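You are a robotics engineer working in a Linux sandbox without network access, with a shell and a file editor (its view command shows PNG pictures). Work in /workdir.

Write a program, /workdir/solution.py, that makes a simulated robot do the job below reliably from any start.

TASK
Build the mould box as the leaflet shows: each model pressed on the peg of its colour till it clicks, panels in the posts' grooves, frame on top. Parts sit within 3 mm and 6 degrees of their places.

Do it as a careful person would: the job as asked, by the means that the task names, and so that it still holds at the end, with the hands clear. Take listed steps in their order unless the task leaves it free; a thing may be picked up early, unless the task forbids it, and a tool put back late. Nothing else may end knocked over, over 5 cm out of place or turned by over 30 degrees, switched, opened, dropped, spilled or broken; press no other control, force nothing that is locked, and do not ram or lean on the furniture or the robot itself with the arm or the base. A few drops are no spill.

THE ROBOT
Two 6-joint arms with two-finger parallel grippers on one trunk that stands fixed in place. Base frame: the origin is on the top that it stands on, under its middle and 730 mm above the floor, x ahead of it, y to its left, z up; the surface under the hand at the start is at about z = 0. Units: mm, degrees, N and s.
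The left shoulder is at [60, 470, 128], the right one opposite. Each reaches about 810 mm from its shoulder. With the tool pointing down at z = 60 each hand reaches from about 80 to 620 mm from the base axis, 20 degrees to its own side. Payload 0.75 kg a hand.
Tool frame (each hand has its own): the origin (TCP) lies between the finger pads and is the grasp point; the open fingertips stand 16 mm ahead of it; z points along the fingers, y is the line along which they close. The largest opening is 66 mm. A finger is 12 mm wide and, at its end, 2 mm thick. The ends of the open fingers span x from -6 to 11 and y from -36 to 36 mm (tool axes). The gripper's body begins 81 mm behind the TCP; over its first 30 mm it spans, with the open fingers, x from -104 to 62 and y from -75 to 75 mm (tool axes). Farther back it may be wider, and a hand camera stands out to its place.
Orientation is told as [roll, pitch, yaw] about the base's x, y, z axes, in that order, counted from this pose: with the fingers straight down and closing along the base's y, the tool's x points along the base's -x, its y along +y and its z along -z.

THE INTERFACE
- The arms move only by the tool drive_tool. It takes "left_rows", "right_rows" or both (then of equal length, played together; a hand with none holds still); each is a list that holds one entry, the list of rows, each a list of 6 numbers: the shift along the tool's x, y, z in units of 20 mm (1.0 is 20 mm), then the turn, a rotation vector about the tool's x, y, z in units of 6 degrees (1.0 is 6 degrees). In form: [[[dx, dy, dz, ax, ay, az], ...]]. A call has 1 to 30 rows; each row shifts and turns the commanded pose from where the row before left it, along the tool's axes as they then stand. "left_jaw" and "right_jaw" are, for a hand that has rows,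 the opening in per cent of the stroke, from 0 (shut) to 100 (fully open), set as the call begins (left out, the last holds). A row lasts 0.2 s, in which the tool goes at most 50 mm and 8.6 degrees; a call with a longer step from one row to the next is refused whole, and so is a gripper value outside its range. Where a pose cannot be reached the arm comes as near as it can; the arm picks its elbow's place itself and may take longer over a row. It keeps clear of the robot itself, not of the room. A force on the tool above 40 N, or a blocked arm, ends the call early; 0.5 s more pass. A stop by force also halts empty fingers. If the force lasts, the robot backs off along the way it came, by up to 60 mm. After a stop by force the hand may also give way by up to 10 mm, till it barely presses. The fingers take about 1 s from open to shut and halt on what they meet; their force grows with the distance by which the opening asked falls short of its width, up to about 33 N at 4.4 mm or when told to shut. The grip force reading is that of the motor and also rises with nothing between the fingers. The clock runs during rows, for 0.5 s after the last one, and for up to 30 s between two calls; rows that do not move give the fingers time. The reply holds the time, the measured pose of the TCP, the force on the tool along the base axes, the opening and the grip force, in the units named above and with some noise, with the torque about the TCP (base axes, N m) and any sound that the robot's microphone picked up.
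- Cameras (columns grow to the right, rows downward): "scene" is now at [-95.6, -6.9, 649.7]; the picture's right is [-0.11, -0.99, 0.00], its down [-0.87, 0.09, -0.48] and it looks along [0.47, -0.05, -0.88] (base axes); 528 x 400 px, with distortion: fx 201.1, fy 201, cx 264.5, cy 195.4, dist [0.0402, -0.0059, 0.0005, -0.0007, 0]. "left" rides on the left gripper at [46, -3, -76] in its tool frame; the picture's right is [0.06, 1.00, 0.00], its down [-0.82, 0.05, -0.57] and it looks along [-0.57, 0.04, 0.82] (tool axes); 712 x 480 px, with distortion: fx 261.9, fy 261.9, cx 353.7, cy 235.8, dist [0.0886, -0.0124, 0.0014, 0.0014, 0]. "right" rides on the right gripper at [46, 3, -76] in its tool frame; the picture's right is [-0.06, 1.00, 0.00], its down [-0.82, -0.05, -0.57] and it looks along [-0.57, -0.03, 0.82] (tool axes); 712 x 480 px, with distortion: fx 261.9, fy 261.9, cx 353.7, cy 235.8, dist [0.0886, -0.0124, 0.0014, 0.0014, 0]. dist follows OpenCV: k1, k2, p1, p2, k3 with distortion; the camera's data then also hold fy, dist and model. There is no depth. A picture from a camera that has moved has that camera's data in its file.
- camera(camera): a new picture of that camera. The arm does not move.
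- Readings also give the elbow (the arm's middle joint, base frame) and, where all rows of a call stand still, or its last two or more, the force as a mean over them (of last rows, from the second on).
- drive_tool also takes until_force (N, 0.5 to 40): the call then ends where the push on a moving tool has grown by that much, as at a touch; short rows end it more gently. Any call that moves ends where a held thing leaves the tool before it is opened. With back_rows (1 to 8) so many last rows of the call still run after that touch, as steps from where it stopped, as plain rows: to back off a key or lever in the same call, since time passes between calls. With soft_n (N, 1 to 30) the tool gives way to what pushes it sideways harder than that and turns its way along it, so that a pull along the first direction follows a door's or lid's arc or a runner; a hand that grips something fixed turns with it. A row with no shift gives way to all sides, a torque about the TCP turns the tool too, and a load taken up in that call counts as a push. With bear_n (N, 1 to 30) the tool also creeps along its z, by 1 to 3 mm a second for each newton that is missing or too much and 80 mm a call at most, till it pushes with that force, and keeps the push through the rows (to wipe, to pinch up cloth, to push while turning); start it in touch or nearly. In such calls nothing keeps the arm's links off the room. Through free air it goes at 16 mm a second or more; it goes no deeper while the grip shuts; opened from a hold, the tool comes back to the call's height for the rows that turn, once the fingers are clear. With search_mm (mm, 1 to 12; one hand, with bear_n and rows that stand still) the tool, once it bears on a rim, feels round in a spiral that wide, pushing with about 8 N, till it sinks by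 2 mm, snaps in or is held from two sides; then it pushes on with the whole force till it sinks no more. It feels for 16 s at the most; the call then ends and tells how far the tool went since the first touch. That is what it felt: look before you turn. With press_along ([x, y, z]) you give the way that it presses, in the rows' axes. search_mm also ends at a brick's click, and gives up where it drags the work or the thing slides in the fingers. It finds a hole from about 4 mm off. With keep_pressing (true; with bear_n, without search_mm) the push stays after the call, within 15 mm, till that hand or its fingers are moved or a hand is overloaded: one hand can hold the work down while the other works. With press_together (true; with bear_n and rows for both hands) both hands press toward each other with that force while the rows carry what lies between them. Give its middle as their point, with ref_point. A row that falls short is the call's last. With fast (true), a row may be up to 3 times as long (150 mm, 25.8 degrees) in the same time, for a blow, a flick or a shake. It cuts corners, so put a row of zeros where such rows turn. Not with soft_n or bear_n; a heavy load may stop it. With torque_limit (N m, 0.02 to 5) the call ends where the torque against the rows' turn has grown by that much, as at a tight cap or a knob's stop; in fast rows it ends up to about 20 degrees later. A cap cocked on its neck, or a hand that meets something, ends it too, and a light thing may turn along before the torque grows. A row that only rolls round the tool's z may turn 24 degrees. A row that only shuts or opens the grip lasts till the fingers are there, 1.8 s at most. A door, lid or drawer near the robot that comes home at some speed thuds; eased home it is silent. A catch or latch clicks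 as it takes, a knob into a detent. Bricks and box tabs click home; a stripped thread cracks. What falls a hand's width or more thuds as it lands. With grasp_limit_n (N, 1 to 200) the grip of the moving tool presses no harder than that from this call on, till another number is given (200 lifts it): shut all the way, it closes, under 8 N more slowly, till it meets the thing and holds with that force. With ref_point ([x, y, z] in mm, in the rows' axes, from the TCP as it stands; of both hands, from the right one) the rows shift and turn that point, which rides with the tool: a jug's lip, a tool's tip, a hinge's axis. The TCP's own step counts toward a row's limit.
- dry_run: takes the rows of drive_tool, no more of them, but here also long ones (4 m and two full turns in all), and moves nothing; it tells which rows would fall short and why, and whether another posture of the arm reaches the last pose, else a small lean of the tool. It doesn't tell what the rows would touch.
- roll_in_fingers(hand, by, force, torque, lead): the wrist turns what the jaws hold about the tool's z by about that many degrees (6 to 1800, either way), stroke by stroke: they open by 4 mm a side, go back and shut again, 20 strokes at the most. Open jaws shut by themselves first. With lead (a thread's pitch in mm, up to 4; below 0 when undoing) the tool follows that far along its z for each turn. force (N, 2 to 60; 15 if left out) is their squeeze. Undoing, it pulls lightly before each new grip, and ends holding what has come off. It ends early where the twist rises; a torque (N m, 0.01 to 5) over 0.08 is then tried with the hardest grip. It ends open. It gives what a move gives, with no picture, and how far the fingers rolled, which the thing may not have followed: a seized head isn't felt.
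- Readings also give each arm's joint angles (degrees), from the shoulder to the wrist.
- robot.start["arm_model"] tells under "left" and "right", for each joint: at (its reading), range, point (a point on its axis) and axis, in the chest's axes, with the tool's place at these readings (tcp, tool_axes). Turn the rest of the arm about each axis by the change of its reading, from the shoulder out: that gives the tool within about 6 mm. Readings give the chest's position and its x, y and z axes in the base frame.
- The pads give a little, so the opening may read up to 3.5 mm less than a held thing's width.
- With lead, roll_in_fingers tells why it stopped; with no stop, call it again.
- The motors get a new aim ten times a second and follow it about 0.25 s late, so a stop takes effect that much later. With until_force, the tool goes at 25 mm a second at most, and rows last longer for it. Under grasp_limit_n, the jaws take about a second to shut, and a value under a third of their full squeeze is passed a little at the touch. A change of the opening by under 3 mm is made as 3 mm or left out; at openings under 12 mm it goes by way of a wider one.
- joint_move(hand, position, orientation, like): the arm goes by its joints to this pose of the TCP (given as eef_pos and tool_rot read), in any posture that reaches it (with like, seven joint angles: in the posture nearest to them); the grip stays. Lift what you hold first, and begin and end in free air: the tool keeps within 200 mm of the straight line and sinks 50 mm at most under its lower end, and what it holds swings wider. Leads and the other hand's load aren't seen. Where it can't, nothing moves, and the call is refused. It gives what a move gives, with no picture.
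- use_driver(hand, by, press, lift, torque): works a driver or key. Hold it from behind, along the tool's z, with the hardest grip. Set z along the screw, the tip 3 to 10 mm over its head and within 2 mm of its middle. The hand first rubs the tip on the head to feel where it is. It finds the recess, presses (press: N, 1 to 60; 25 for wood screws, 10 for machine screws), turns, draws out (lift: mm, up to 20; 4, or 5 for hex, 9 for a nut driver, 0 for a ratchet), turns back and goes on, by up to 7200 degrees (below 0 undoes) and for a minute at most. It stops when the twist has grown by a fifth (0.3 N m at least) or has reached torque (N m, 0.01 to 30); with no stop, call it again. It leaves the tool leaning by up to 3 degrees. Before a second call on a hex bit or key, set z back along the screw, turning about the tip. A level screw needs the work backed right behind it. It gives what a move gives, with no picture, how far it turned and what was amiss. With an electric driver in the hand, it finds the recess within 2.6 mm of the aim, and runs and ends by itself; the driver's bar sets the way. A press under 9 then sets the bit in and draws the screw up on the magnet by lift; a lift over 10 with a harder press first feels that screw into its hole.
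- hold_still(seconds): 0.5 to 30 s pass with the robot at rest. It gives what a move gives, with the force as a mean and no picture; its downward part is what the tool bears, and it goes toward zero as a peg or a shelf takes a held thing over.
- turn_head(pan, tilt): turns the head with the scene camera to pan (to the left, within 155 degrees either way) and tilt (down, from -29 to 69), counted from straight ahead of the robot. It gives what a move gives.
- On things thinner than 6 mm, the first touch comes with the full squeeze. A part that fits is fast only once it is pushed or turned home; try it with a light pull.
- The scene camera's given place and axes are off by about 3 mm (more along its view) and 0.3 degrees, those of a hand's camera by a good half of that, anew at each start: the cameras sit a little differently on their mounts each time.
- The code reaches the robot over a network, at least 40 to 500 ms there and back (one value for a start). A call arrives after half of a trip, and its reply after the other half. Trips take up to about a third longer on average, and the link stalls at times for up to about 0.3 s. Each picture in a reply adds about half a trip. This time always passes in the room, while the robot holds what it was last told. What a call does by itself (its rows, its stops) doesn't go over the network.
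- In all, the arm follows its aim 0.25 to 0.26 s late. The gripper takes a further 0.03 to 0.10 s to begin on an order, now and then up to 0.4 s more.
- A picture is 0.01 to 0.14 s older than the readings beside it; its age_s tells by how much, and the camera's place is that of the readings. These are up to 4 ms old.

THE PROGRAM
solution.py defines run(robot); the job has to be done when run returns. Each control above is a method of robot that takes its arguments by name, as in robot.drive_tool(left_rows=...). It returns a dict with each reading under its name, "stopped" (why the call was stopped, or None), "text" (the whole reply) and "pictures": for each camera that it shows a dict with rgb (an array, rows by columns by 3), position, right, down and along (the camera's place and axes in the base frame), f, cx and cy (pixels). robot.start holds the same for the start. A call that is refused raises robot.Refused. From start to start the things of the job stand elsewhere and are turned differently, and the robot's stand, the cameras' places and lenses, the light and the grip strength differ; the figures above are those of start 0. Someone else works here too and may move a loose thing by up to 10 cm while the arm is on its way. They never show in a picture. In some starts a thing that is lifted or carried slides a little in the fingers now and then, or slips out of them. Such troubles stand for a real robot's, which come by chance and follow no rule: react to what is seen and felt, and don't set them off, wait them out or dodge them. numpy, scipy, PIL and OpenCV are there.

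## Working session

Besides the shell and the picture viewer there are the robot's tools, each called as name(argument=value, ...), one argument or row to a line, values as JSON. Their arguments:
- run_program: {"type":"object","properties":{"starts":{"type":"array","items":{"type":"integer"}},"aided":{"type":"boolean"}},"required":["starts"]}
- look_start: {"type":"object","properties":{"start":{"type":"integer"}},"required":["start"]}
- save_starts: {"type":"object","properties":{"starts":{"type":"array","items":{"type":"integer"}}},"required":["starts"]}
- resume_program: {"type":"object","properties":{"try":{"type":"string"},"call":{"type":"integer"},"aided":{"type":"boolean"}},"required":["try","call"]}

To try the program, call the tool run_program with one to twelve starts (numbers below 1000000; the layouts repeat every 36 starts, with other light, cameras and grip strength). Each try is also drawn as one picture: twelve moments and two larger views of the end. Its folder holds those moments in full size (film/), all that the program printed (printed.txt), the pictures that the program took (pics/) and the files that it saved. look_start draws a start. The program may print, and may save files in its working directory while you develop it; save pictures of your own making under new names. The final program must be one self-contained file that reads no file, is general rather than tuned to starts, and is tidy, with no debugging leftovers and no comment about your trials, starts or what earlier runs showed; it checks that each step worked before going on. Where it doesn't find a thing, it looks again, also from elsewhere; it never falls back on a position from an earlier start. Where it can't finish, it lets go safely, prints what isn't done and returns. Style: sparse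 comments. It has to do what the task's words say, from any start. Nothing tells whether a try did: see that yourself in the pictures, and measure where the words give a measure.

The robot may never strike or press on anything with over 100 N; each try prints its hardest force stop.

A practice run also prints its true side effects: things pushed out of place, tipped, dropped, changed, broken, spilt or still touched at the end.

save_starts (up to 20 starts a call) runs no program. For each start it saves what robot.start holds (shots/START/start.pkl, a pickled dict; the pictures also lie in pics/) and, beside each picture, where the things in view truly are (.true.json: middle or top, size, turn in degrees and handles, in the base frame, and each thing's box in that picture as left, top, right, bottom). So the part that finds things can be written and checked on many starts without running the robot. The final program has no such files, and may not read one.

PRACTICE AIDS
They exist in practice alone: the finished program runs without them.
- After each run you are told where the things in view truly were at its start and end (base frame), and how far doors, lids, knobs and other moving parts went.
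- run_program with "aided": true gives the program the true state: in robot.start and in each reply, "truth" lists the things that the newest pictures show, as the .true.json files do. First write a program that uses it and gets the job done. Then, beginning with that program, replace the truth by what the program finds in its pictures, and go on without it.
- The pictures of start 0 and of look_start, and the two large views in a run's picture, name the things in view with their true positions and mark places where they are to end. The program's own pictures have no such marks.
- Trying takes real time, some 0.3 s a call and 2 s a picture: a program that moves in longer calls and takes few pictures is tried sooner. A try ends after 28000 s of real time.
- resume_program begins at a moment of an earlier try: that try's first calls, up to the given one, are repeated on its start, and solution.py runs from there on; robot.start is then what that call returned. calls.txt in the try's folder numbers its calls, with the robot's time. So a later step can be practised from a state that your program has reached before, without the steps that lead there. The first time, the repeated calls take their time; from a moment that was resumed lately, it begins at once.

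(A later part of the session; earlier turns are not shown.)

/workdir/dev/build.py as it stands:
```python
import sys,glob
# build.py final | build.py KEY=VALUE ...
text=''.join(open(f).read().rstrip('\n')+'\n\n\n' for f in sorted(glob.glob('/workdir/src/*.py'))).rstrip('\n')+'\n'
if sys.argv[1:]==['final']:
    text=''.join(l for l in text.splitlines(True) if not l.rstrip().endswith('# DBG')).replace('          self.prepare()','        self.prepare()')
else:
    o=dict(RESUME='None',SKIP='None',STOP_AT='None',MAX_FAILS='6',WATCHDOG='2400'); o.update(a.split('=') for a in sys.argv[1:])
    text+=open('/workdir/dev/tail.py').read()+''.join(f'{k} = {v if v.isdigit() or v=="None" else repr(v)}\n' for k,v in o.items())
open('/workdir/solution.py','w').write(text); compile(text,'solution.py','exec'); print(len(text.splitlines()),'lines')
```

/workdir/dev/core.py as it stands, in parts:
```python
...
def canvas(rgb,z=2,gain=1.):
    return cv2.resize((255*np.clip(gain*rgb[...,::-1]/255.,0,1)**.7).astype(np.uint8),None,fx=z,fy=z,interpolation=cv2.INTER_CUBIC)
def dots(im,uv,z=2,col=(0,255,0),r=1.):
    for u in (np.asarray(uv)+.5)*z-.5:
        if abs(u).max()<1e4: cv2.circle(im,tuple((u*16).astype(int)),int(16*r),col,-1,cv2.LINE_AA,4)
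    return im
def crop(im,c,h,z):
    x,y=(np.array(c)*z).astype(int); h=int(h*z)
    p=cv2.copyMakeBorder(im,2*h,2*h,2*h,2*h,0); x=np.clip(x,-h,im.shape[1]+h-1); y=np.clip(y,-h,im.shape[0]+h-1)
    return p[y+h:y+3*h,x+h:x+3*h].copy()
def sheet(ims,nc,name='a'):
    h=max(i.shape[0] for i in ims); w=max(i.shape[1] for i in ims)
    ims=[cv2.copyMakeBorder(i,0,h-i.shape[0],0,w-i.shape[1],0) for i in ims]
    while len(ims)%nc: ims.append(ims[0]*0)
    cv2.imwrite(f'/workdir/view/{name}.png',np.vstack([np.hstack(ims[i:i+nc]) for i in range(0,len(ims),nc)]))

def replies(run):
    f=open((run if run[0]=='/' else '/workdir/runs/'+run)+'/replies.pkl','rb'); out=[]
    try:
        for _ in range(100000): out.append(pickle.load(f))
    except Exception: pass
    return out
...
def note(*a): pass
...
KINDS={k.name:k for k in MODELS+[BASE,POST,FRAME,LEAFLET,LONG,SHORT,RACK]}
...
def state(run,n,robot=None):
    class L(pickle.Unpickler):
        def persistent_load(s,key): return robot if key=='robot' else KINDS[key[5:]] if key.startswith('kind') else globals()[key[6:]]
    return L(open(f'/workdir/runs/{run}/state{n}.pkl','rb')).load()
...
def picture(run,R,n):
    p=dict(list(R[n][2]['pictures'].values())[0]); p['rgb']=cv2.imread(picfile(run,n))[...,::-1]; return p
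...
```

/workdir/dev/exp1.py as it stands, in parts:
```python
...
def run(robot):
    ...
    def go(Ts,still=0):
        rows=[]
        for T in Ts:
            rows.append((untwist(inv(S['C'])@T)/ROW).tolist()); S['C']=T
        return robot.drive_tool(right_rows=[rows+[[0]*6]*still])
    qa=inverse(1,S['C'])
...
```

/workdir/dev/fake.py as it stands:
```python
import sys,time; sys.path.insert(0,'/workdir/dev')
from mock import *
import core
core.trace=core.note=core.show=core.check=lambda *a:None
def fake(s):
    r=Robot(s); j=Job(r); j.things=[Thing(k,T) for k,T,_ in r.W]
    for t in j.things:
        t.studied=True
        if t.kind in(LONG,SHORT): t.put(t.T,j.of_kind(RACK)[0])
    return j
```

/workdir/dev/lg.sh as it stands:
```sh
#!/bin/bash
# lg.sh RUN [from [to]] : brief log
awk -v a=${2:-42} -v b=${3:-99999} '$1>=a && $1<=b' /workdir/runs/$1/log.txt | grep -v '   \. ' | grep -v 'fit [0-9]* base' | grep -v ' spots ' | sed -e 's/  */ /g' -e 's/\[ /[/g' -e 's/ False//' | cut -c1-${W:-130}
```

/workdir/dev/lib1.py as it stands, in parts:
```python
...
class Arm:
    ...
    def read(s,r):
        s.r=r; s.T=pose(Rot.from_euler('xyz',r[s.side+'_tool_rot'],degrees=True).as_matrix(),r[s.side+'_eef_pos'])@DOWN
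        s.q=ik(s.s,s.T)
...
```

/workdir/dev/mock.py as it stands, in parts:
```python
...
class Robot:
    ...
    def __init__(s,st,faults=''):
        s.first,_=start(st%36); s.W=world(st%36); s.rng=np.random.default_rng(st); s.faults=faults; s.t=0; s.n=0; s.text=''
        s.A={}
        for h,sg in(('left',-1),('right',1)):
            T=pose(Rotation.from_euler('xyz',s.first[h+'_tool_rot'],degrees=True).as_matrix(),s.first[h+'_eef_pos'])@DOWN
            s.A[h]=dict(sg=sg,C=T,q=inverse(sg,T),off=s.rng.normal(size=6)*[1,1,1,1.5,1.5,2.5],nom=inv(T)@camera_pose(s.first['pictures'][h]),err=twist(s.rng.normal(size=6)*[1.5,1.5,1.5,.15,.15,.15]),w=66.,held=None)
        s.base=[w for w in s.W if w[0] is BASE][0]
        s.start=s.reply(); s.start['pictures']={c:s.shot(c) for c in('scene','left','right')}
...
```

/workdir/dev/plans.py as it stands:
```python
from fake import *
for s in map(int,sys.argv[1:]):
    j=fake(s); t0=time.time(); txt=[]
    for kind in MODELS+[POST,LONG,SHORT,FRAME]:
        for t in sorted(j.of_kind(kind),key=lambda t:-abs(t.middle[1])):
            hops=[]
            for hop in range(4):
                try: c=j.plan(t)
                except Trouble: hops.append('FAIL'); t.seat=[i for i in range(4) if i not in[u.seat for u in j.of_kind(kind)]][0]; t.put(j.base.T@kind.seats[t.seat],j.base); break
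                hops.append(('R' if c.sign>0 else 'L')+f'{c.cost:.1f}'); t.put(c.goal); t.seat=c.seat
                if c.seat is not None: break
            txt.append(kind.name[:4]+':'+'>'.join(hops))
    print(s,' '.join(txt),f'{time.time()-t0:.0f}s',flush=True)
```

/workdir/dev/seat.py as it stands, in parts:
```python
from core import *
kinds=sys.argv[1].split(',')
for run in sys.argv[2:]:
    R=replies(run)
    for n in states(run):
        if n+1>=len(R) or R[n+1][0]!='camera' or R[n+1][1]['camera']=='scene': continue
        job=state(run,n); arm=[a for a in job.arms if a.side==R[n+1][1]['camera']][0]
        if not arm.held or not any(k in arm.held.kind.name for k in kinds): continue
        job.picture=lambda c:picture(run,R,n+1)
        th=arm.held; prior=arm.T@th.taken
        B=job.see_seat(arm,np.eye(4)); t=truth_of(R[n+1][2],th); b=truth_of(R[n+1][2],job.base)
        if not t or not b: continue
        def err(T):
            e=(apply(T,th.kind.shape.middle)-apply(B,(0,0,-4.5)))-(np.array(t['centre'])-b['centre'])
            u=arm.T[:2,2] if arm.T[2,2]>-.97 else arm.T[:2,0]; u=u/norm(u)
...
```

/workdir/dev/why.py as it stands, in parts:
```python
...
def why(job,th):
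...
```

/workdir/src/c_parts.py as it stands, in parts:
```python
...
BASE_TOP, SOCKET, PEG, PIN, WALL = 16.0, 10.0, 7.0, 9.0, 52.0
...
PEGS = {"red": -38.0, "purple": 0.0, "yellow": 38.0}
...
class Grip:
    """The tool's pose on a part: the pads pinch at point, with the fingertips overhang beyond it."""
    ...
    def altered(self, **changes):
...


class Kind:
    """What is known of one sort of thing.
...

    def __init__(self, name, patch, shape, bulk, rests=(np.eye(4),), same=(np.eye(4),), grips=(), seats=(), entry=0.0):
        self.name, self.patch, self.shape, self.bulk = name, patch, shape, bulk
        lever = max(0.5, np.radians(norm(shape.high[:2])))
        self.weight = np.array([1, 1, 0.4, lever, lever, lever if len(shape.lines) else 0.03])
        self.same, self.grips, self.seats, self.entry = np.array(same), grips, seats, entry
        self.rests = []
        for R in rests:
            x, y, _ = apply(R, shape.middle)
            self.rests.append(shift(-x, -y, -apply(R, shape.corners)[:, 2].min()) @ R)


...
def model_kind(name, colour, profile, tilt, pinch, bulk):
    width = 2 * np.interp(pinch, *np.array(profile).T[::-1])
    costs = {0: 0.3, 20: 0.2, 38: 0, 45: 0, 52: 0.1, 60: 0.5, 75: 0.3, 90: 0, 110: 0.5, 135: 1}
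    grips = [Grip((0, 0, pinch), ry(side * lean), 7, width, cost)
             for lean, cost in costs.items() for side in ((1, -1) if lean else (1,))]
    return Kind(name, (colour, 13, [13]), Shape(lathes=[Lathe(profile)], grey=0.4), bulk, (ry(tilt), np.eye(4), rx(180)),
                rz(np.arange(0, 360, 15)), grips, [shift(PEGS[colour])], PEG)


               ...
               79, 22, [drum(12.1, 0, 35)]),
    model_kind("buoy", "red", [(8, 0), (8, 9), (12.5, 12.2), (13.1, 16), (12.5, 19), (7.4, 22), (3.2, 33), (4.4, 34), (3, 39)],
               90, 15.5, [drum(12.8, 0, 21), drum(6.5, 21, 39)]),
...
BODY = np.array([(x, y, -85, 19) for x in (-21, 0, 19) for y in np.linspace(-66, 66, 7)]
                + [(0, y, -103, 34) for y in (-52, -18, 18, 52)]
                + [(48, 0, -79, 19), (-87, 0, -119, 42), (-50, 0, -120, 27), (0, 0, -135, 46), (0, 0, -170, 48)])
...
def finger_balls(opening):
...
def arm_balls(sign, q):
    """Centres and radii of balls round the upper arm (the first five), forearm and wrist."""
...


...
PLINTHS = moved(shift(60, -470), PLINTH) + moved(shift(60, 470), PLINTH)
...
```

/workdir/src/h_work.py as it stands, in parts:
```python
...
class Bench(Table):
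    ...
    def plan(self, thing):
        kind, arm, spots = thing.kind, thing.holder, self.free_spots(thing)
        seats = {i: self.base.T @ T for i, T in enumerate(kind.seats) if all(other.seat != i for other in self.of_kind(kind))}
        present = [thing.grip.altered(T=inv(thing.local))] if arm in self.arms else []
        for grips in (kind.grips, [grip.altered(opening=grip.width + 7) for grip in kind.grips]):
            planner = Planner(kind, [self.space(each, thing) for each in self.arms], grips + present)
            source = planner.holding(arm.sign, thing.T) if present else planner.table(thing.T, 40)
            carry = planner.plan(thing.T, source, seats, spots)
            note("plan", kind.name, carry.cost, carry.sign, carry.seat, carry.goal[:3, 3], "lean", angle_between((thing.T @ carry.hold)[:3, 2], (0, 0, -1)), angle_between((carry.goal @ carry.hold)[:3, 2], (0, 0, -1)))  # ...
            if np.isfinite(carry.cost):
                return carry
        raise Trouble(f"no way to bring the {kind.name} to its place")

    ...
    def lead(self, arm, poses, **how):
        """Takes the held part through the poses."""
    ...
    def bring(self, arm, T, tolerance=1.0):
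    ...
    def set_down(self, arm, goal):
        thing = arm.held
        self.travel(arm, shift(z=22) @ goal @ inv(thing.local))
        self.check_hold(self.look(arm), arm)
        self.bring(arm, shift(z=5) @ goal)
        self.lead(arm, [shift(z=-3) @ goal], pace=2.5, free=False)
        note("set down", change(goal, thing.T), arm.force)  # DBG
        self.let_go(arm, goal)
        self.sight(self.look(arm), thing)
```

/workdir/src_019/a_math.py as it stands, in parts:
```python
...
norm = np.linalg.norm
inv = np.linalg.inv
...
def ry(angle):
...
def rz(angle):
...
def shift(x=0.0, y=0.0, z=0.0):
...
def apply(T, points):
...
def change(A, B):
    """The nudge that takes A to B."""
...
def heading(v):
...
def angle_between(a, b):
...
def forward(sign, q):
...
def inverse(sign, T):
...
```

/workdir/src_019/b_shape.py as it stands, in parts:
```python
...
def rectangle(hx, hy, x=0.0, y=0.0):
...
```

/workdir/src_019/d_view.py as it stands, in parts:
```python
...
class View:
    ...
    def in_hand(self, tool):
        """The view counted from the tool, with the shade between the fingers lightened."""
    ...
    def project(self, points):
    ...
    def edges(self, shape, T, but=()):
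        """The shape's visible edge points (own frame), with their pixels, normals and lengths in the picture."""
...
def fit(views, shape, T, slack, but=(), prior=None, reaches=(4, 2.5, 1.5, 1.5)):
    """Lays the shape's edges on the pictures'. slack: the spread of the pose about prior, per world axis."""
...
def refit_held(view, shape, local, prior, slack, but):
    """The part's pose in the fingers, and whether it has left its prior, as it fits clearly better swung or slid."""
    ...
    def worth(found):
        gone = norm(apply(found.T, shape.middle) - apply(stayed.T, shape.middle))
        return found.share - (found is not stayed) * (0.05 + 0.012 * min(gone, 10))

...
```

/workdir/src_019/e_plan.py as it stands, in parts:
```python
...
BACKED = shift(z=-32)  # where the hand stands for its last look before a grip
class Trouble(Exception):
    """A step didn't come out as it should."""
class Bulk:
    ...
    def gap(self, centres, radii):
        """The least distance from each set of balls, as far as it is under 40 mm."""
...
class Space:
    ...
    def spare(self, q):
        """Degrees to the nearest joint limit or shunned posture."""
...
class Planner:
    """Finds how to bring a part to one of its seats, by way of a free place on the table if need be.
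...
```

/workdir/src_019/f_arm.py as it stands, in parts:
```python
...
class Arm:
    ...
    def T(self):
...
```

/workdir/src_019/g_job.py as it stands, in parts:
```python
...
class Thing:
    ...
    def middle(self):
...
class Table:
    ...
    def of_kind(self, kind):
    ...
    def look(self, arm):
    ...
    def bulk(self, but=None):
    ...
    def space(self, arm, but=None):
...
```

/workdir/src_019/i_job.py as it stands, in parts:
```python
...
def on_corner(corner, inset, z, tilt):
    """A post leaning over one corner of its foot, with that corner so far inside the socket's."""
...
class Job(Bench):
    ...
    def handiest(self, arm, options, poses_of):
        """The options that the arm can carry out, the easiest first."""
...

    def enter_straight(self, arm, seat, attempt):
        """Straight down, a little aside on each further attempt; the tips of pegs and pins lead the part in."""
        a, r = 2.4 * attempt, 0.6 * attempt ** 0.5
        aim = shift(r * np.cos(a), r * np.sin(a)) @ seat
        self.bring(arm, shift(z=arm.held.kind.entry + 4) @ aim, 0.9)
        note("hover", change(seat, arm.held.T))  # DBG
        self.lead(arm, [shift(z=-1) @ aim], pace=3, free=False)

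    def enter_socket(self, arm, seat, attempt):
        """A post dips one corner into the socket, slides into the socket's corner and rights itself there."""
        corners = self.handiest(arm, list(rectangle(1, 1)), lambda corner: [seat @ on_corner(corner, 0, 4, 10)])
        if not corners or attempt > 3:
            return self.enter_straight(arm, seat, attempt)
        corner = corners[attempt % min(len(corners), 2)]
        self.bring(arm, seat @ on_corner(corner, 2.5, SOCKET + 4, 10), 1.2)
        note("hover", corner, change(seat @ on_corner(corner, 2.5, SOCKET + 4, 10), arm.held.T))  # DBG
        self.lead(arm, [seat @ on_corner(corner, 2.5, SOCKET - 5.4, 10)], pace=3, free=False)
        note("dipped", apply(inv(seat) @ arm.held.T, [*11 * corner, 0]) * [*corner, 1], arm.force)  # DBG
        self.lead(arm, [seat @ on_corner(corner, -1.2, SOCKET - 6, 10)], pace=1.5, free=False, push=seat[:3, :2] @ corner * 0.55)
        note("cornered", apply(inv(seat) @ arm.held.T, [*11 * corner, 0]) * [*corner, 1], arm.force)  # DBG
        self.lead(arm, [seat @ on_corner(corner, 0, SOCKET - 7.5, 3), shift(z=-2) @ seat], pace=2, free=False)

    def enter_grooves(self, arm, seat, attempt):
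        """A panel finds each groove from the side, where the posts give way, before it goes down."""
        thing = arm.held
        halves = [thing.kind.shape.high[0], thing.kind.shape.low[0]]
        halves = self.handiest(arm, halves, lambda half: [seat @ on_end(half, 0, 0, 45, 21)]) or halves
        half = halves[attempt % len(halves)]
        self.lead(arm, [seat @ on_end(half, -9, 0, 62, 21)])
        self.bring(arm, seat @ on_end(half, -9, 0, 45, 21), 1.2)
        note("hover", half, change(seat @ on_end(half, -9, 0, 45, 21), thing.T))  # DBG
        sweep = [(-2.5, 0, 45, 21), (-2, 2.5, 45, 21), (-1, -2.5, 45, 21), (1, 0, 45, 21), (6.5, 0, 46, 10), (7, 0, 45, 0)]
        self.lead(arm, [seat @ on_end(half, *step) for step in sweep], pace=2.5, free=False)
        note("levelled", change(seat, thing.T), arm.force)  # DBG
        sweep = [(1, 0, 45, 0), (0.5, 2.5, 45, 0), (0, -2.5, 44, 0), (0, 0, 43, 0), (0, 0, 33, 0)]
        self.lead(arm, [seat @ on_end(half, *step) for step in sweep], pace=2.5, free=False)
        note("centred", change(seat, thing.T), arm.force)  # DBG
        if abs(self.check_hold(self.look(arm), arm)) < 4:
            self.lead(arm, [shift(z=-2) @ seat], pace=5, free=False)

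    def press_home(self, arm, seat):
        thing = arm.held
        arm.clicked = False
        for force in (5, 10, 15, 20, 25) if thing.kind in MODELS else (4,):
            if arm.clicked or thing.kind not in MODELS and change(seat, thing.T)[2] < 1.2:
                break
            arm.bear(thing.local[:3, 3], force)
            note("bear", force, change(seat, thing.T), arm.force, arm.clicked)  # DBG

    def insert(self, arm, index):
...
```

```bash
cd /workdir/dev && cat > t2.py <<'EOF'
from fake import *
from why import why
j=fake(int(sys.argv[1])); th=j.of_kind(KINDS[sys.argv[2]])[0]; print(th.T[:3,2],th.middle); why(j,th)
print([ (t.kind.name,t.middle.round(),round(heading(t.T[:3,0]))) for t in j.things if norm(t.middle-th.middle)<200])
EOF
python3 t2.py 29 cask; cat > t1.py <<'EOF'
from core import *
run,n='019_start1',105
R=replies(run); job=state(run,n); arm=job.arms[1]; job.picture=lambda c:picture(run,R,n+1); v=job.look(arm); th=arm.held
own=v.in_hand(arm.T); sh=th.kind.shape
st=fit([own],sh,th.local,(1.5,1,1,1,2,1),[th],th.taken); f,s=refit_held(own,sh,th.local,th.taken,(1.5,1,1,1,2,1),[th]); print(st.share,f.share,st.length,f.length,s)
rgb=picture(run,R,n+1)['rgb']; c=own.project(apply(f.T,sh.middle))
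sheet([crop(canvas(rgb,3,2.),c,55,3)]+[crop(dots(canvas(rgb,3,2.),own.edges(sh,T,[th])[1],3),c,55,3) for T in(st.T,f.T)],3)
EOF
python3 t1.py; W=170 ./lg.sh 019_start1 67 106
```

```text
[ 0.19 -0.96  0.19] [ 118.   -358.     12.04]
right grip 16 lean 34 roll -15 spare 19 gap -4 h 0.3 [ 68.  -0. 144.  -4.  71. 149.] [ 68.  -2. 139.  -4.  78. 148.]
right grip 15 lean 34 roll 15 spare 29 gap -4 h 0.3 [ 69.   1. 143.  -4.  70. -31.] [ 69.  -1. 138.  -4.  77. -31.]
right grip 15 lean 31 roll 0 spare 25 gap -4 h 5.4 [ 80.  -4. 147. -12.  66. -13.] [ 81.  -7. 142. -10.  74. -14.]
right grip 18 lean 56 roll 0 spare -5 gap -4 h 5.4 [ 85.  16. 137. -14.  82. 173.] [ 86.  16. 131. -12.  88. 172.]
right grip 15 lean 34 roll -15 spare 22 gap -5 h 0.3 [ 93.  -5. 150. -20.  65.   7.] [ 96.  -8. 146. -18.  73.   6.]
right grip 16 lean 31 roll 0 spare 2 gap -5 h 5.4 [ 80.  -5. 148. -12.  67. 166.] [ 81.  -8. 143. -10.  75. 166.]
right grip 18 lean 58 roll 15 spare -6 gap -5 h 0.9 [  92.   16.  139.  -18.   81. -171.] [  94.   16.  133.  -16.   87. -172.]
left grip 5 lean 34 roll 0 spare -15 gap -12 h -16.1 [  85.   75.   11.    4.  127. -172.] [  85.   74.   11.    4.  129. -172.]
left grip 6 lean 34 roll 0 spare -15 gap -14 h -15.3 [ 85.  75.  11.   4. 127.   8.] [ 85.  74.  11.   4. 129.   8.]
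left grip 8 lean 30 roll -15 spare -15 gap -13 h -22.1 [ 83.  75.  11.  16. 120.   2.] [ 82.  73.  11.  16. 122.   2.]
left grip 8 lean 30 roll 15 spare -15 gap -14 h -22.5 [ 88.  75.  11.  -9. 123.  12.] [ 88.  73.  11.  -9. 124.  12.]
left grip 10 lean 24 roll -15 spare -15 gap -7 h -24.4 [ 82.  74.  11.  15. 113.   2.] [ 82.  72.  11.  15. 115.   2.]
left grip 10 lean 19 roll 0 spare -15 gap -6 h -21.5 [ 85.  74.  11.   2. 114.   7.] [ 85.  72.  11.   2. 116.   7.]
left grip 11 lean 15 roll 15 spare -15 gap 12 h -23.6 [  82.   73.   11.   15.   99. -178.] [  82.   71.   11.   15.  101. -178.]
[('buoy', array([ 158., -297.,   13.]), 127), ('cask', array([ 118., -358.,   12.]), -79)]
0.21509570342275533 0.6453089506272982 404.6843019630987 518.8965823267653 True
 67 191.3 fit 24 seated cask 0.70 324 [338.93 -50.71 19.98] [0.39 -0.32 3.85 0.23 -0.52 0. ]
 67 191.3 == buoy
 71 202.2 fit 25 buoy 0.66 367 [119.34 -207.16 12.39]
 71 202.2 plan buoy 2.40 1 0 [367.84 -26.2 16. ] lean 52.12 38.00
 74 212.9 fit 26 buoy 0.55 876 [54.94 -272.08 12.8 ]
 74 212.9 !! TROUBLE Trouble the buoy has moved
 74 212.9 == buoy
 74 212.9 plan buoy 7.24 1 None [223.79 -213.79 12.8 ] lean 20.24 20.00
 77 246.9 fit 27 buoy 0.67 477 [54.63 -271.38 12.53]
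 80 252.3 gripped 23.60 25.60 [-0.51 1.05 -0.23 -0.02 0.13 -0.18]
 84 264.2 fit 28 held buoy 0.78 572 [-11.81 -0.09 4.05] [-0.18 0.04 -0.04] [-0.13 0.61 0.37] 
 88 271.6 set down [-0.51 0.14 -0.5 0.35 -0.09 0.01] [0.1 -0.8 3.7]
 92 276.1 fit 29 buoy 0.73 452 [223.51 -213.76 13.34]
 92 276.1 == buoy
 92 276.1 plan buoy 2.25 -1 0 [367.84 -26.2 16. ] lean 51.86 38.00
 96 291.4 fit 30 buoy 0.64 447 [221.99 -214.42 13.81]
 102 301.2 gripped 23.60 25.60 [-1.7 -0.76 -1.78 0.15 0. 0.01]
 105 311.5 == buoy
 106 311.5 fit 31 held buoy 0.65 520 [-3.38 0.35 26.61] [1.54 0.46 3.31] [0.26 1.54 0.2 ] SLID
```

View /workdir/view/a.png

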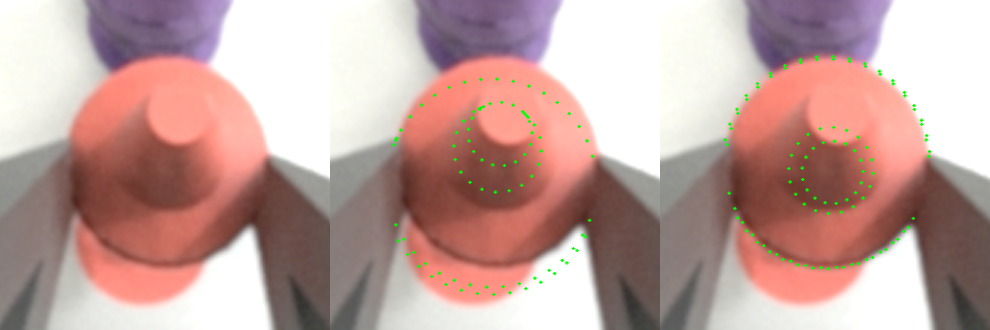

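```bash
cd /workdir && cat > dev/ed.py <<'EOF'
def sub(f,a,b):
    f='/workdir/'+f; s=open(f).read(); assert s.count(a)==1,(f,a,s.count(a)); open(f,'w').write(s.replace(a,b))
def between(f,a,b,new):
    f='/workdir/'+f; s=open(f).read(); assert s.count(a)==1,(f,a,s.count(a)); i=s.index(a); j=s.index(b,i+1) if b else len(s); open(f,'w').write(s[:i]+new+s[j:])
A,B,C,D,E,F,G,H,I='src/a_math.py src/b_shape.py src/c_parts.py src/d_view.py src/e_plan.py src/f_arm.py src/g_job.py src/h_work.py src/i_job.py'.split()
EOF
cd dev && python3 - <<'EOF'
from ed import *
sub(C,"(7.4, 22)","(7.2, 21.8)")
sub(D,"gone = norm(apply(found.T, shape.middle) - apply(stayed.T, shape.middle))","gone = norm(apply(found.T, shape.corners) - apply(stayed.T, shape.corners), axis=1).mean()")
EOF
cat > t2.py <<'EOF'
from fake import *
j=fake(int(sys.argv[1])); th=j.of_kind(KINDS[sys.argv[2]])[0]
arm=j.arms[0]; sp=j.space(arm,th); kind=th.kind; P=Planner(kind,[sp],kind.grips); T=(th.T@P.holds).reshape(-1,4,4); op=kind.grips[0].width+7
ok=(T[:,2,2]<-.45)&(abs(T[:,2,1])<.3); T=T[ok]; out=[]
for t in T:
    q=inverse(1,np.array([shift(z=h)@t for h in np.linspace(0,40,4)]+[t@BACKED])); X=forward(1,q); fb=finger_balls(op)
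    arm_,radii=arm_balls(1,q)
    own=(norm(apply(X,BODY[::2,:3])[:,:,None]-arm_[:,None,:5],axis=-1)-radii[:5]-BODY[::2,3:]).min()
    g=[sp.spare(q).min(),Bulk(PLINTHS).gap(apply(X,fb[:,:3]),fb[:,3]).min(),Bulk(PLINTHS).gap(apply(X,BODY[:,:3]),BODY[:,3]).min(),Bulk(j.bulk(th)).gap(apply(X,fb[:,:3]),fb[:,3]).min(),Bulk(j.bulk(th)).gap(apply(X,BODY[:,:3]),BODY[:,3]).min(),sp.round_arm.gap(arm_[:,1:],radii[1:]).min(),own]
    out.append((min(g),np.round(g),round(angle_between(t[:3,2],(0,0,-1))),t[:3,2].round(2)))
print('spare fingers-plinth body-plinth fingers-things body-things arm own')
for o in sorted(out,key=lambda o:-o[0])[:14]: print(*o[1:])
EOF
python3 t2.py 29 cask; timeout 300 python3 seat.py buoy 019_start1
```

```text
spare fingers-plinth body-plinth fingers-things body-things arm own
[29. -2. 40. 10. 25. 40. 60.] 34 [-0.14 -0.55 -0.83]
[19. -2. 35. 10. 28. 40. 42.] 34 [-0.14 -0.55 -0.83]
[25. -3. 40. 21. 38. 24. 54.] 31 [ 0.1  -0.51 -0.86]
[30. -3. 40.  4. 12. 40. 84.] 56 [ 0.16 -0.81 -0.56]
[31. -3. 40. 14. 23. 40. 84.] 58 [ 0.34 -0.77 -0.54]
[ 2. -3.  8. 23. 40. 19. 16.] 31 [ 0.1  -0.51 -0.86]
[22. -4. 26. 30. 40. 17. 53.] 34 [ 0.34 -0.45 -0.83]
[-5. -3. 40.  4. 16. 40. 63.] 56 [ 0.16 -0.81 -0.56]
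[11. -2. 40. -5.  6. 40. 82.] 58 [-0.02 -0.84 -0.54]
[28. -2. 40. -5.  3. 40. 87.] 58 [-0.02 -0.84 -0.54]
[-6. -3. 40. 15. 27. 40. 47.] 58 [ 0.34 -0.77 -0.54]
[ 21.  -2.  19.  20.  40. -10.  33.] 19 [-0.22 -0.23 -0.95]
[ 20.  -2.   5.  23.  40. -13.  18.] 19 [-0.22 -0.23 -0.95]
[ -9.  -4. -15.  32.  40.  10.  -7.] 34 [ 0.34 -0.45 -0.83]
start1 105 buoy l lean 38 cam up err(fwd,side,z) [0.1 0.5 0.2] prior [-3.6  1.1  3.8] tilt 1.5 1
```

```bash
cd /workdir && awk '$1>=412 && $1<=420' runs/019_start1/log.txt | grep -v short | cut -c1-260; python3 - <<'EOF'
import sys; sys.path.insert(0,'dev')
from core import *
R=replies('019_start1')
for n in range(408,428):
    r=R[n][2]
    if R[n][0]=='camera': print(n,[t for t in r['truth'] if 'frame' in t['name']])
    elif n in(417,418): print(n,r['text'],len(R[n][1].get('right_rows',[[]])[0]))
EOF
```

```text
 412  992.0    . r 4 [ 407.7 -210.3   20.3] F [-3.6 -3.7 -1.2] w 28.90 
 413  993.5    . r 4 [ 409.7 -208.9   20.2] F [-0.4 -0.3 -0.4] w 28.90 
 414  994.9    . r 4 [ 409.3 -209.1   19.7] F [2.8 1.8 0.3] w 28.90 
 415  996.4    . r 4 [ 409.1 -209.2   19.6] F [ 1.7  1.4 -0.8] w 28.90 
 416  997.6    . r 1 [ 409.3 -209.1   19.3] F [4.73 3.2  1.7 ] w 13.30 
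 416  997.6 gripped 13.30 14 [-0.15 -0.55 -0.39  0.48  0.48  0.04]
 417  999.9    . r 8 [ 408.4 -209.5   41.1] F [ 0.4  0.9 -2.7] w 13.30 
 418 1002.4    . r 37 [ 407.  -211.5  179.2] F [1.7 1.  1. ] w 0.00 stopped in row 6 (right hand): the held thing left the tool; the commanded pose is now the measured one stopped in row 6 (right hand): the held thing left the tool; the commanded pose is now t
 418 1002.4 !! TROUBLE Dropped the frame slipped out of the fingers
 419 1009.2    . r 35 [ 306.  -465.8  227.4] F [6.9 0.1 2.5] w 0.00 
 420 1010.9    . r 35 [ 300.  -471.5  226.1] F [-0.4 -0.6  0.4] w 0.00 
410 [{'name': 'tie frame', 'centre': [402.0, -263.0, 6.0], 'size': [164.0, 124.0, 11.0], 'yaw': -3.0, 'tilt': 0, 'foot_top_z': [0.0, 11.0]}]
417 time: 999.9
left_eef_pos: [298.0, 474.9, 223.1]
left_tool_rot: [2.8, 0.9, -3.5]
left_force: [-0.1, -0.7, 0.3]
left_moment: [-0.04, 0.02, -0.01]
left_grip_width: 17.9
left_grasp_force: 0.2
left_joint angles: [1.2, -22.4, 0.0, 113.4, -2.8, 89.8, -2.3]
left_elbow: [1.0, 471.1, 427.9]
right_eef_pos: [403.3, -217.7, 41.2]
right_tool_rot: [0.1, -2.2, 174.7]
right_force: [0.4, 0.9, -2.7]
right_moment: [0.1, -0.09, -0.04]
right_grip_width: 13.3
right_grasp_force: 32.7
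right_joint angles: [35.6, 22.1, 0.0, 96.3, 1.5, 63.3, -139.8]
right_elbow: [197.1, -372.1, 382.9]
right joints allow a turn about the tool's z of: [310.0, -30.0]
chest position: [0.0, -0.1, 127.9]
chest axes: [[1.0, 0.0, 0.0], [0.0, 1.0, 0.0], [0.0, 0.0, 1.0]]
head pan, tilt: [0.0, 59.9] 8
418 time: 1002.4
left_eef_pos: [298.0, 474.9, 223.0]
left_tool_rot: [2.8, 0.9, -3.5]
left_force: [-0.3, 0.0, 0.0]
left_moment: [0.01, 0.0, -0.02]
left_grip_width: 17.9
left_grasp_force: 0.0
left_joint angles: [1.2, -22.4, 0.0, 113.4, -2.8, 89.8, -2.3]
left_elbow: [1.0, 471.1, 427.9]
right_eef_pos: [401.7, -219.3, 179.0]
right_tool_rot: [0.1, -1.9, 175.0]
right_force: [1.7, 1.0, 1.0]
right_moment: [0.05, 0.08, -0.04]
right_grip_width: 0.0
right_grasp_force: 26.0
right_joint angles: [35.7, 14.0, 0.0, 81.0, 1.1, 86.5, -139.4]
right_elbow: [166.1, -393.8, 404.9]
right joints allow a turn about the tool's z of: [310.0, -30.0]
chest position: [0.0, -0.1, 127.9]
chest axes: [[1.0, 0.0, 0.0], [0.0, 1.0, 0.0], [0.0, 0.0, 1.0]]
head pan, tilt: [0.0, 59.9]
stopped in row 6 (right hand): the held thing left the tool; the commanded pose is now the measured one 30
422 [{'name': 'tie frame', 'centre': [398.0, -237.0, 6.0], 'size': [164.0, 124.0, 11.0], 'yaw': -11.0, 'tilt': 0, 'foot_top_z': [0.0, 11.0]}]
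426 [{'name': 'tie frame', 'centre': [398.0, -237.0, 6.0], 'size': [164.0, 124.0, 11.0], 'yaw': -11.0, 'tilt': 0, 'foot_top_z': [0.0, 11.0]}]
```

```bash
cd /workdir/dev && python3 - <<'EOF'
from ed import *
sub(C,"""    def __init__(self, name, patch, shape, bulk, rests=(np.eye(4),), same=(np.eye(4),), grips=(), seats=(), entry=0.0):
""","""    def __init__(self, name, patch, shape, bulk, rests=(np.eye(4),), same=(np.eye(4),), grips=(), seats=(), entry=0.0, makeshifts=()):
""")
sub(C,"""        self.rests = []
""","""        self.makeshifts = [grip.altered(opening=grip.width + 7) for grip in [*grips, *makeshifts]]
        self.rests = []
""")
sub(C,"""    entry: how far above a seat it begins to engage; patch: its colour, and that patch's radius and heights.\"\"\"""",
"""    entry: how far above a seat it begins to engage; patch: its colour, and that patch's radius and heights;
    makeshifts: grips for when none of the usual ones will do.\"\"\"""")
sub(C,"""    return Kind(name, (colour, 13, [13])""","""    by_foot = [Grip((0, 0, 4.5), ry(lean), 6, 16, 1) for lean in (-135, -110, -90, -60, 60, 90, 110, 135)]
    return Kind(name, (colour, 13, [13])""")
sub(C,"[shift(PEGS[colour])], PEG)","[shift(PEGS[colour])], PEG, by_foot)")
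sub(H,"for grips in (kind.grips, [grip.altered(opening=grip.width + 7) for grip in kind.grips]):","for grips in (kind.grips, kind.makeshifts):")
between(I,"    def enter_straight(","    def enter_grooves(",'''    def enter_straight(self, arm, seat, attempt):
        """Straight down, then round the place in light touches, till the tips of pegs or pins lead the part in."""
        thing, entry = arm.held, arm.held.kind.entry
        aims = [shift(*rz(137.5 * k)[:2, 0] * 0.5 * k ** 0.5) @ seat for k in range(attempt, attempt + 9, 2)]
        self.bring(arm, shift(z=entry + 4) @ aims[0], 0.9)
        note("hover", change(seat, arm.held.T))  # DBG
        for aim in aims:
            self.lead(arm, [shift(z=min(change(seat, thing.T)[2], entry) - 4.5) @ aim], pace=2.5, free=False)
            note("touch", change(seat, aim)[:2], change(seat, thing.T), arm.force)  # DBG
            if change(seat, thing.T)[2] < entry - 3:
                return self.lead(arm, [shift(*change(seat, thing.T)[:2], -1) @ seat], pace=2.5, free=False)

    def enter_socket(self, arm, seat, attempt):
        """A post dips one corner into the socket, slides into the socket's corner and rights itself there."""
        corners = self.handiest(arm, list(rectangle(1, 1)), lambda corner: [seat @ on_corner(corner, 0, 4, 10)])
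        if not corners or attempt > 3:
            return self.enter_straight(arm, seat, attempt - 4 * bool(corners))
        corner = corners[attempt % min(len(corners), 2)]
        push = seat[:3, :2] @ corner * 0.6
        self.bring(arm, seat @ on_corner(corner, 2.2, SOCKET + 4, 10), 1.2)
        note("hover", corner, change(seat @ on_corner(corner, 2.2, SOCKET + 4, 10), arm.held.T))  # DBG
        self.lead(arm, [seat @ on_corner(corner, 2.2, SOCKET - 7.5, 10)], pace=3, free=False)
        note("dipped", apply(inv(seat) @ arm.held.T, [*11 * corner, 0]) * [*corner, 1], arm.force)  # DBG
        self.lead(arm, [seat @ on_corner(corner, -1, 0.5, 9), seat @ on_corner(corner, -0.5, -1, 2)], pace=1.5, free=False, push=push)
        note("cornered", apply(inv(seat) @ arm.held.T, [*11 * corner, 0]) * [*corner, 1], arm.force)  # DBG
        self.lead(arm, [shift(z=-2) @ seat], pace=2, free=False)

''')
sub(I,"""            arm.clicked = False
            enter(arm, seat, attempt)
""","""            if not self.handiest(arm, [seat], lambda T: [T]):
                raise Trouble(f"the {kind.name} sits badly in the fingers")
            arm.clicked = False
            enter(arm, seat, attempt)
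""")
sub(I,"""        thing = arm.held
        arm.clicked = False
        for force""","""        thing = arm.held
        for force""")
EOF
cd .. && python3 dev/build.py MAX_FAILS=5 WATCHDOG=3600 && cd dev && (timeout 500 python3 plans.py 29 > /tmp/p1.txt 2>&1 & timeout -s INT 550 python3 mock.py 7 2>&1 | tail; wait; cat /tmp/p1.txt); grep -c . /tmp/mock7/log.txt
```

```text
1770 lines
calls 373 sim 838.0 real 91 cpu 91
post 0.0; post 0.8; post 0.0; post 0.7; short panel 0.6; short panel 0.2; long panel 0.0; long panel 0.0; frame 0.1; buoy 0.1; cask 0.3; capstan 0.1; 29 cask:R7.1>R1.3 buoy:R2.2 caps:L11.1>L3.3 post:L0.0 post:R0.0 post:R0.0 post:R0.2 long:L0.4 long:L0.4 shor:L0.1 shor:R2.5 fram:R0.0 28s
857
```

```bash
cd /workdir && ls && wc -l src/*.py
```

```text
__pycache__
dev
pics
runs
shots
solution.py
src
src_017
src_019
start0
view
  134 src/a_math.py
  137 src/b_shape.py
  165 src/c_parts.py
  245 src/d_view.py
  173 src/e_plan.py
  200 src/f_arm.py
  204 src/g_job.py
  179 src/h_work.py
  180 src/i_job.py
 1617 total
```

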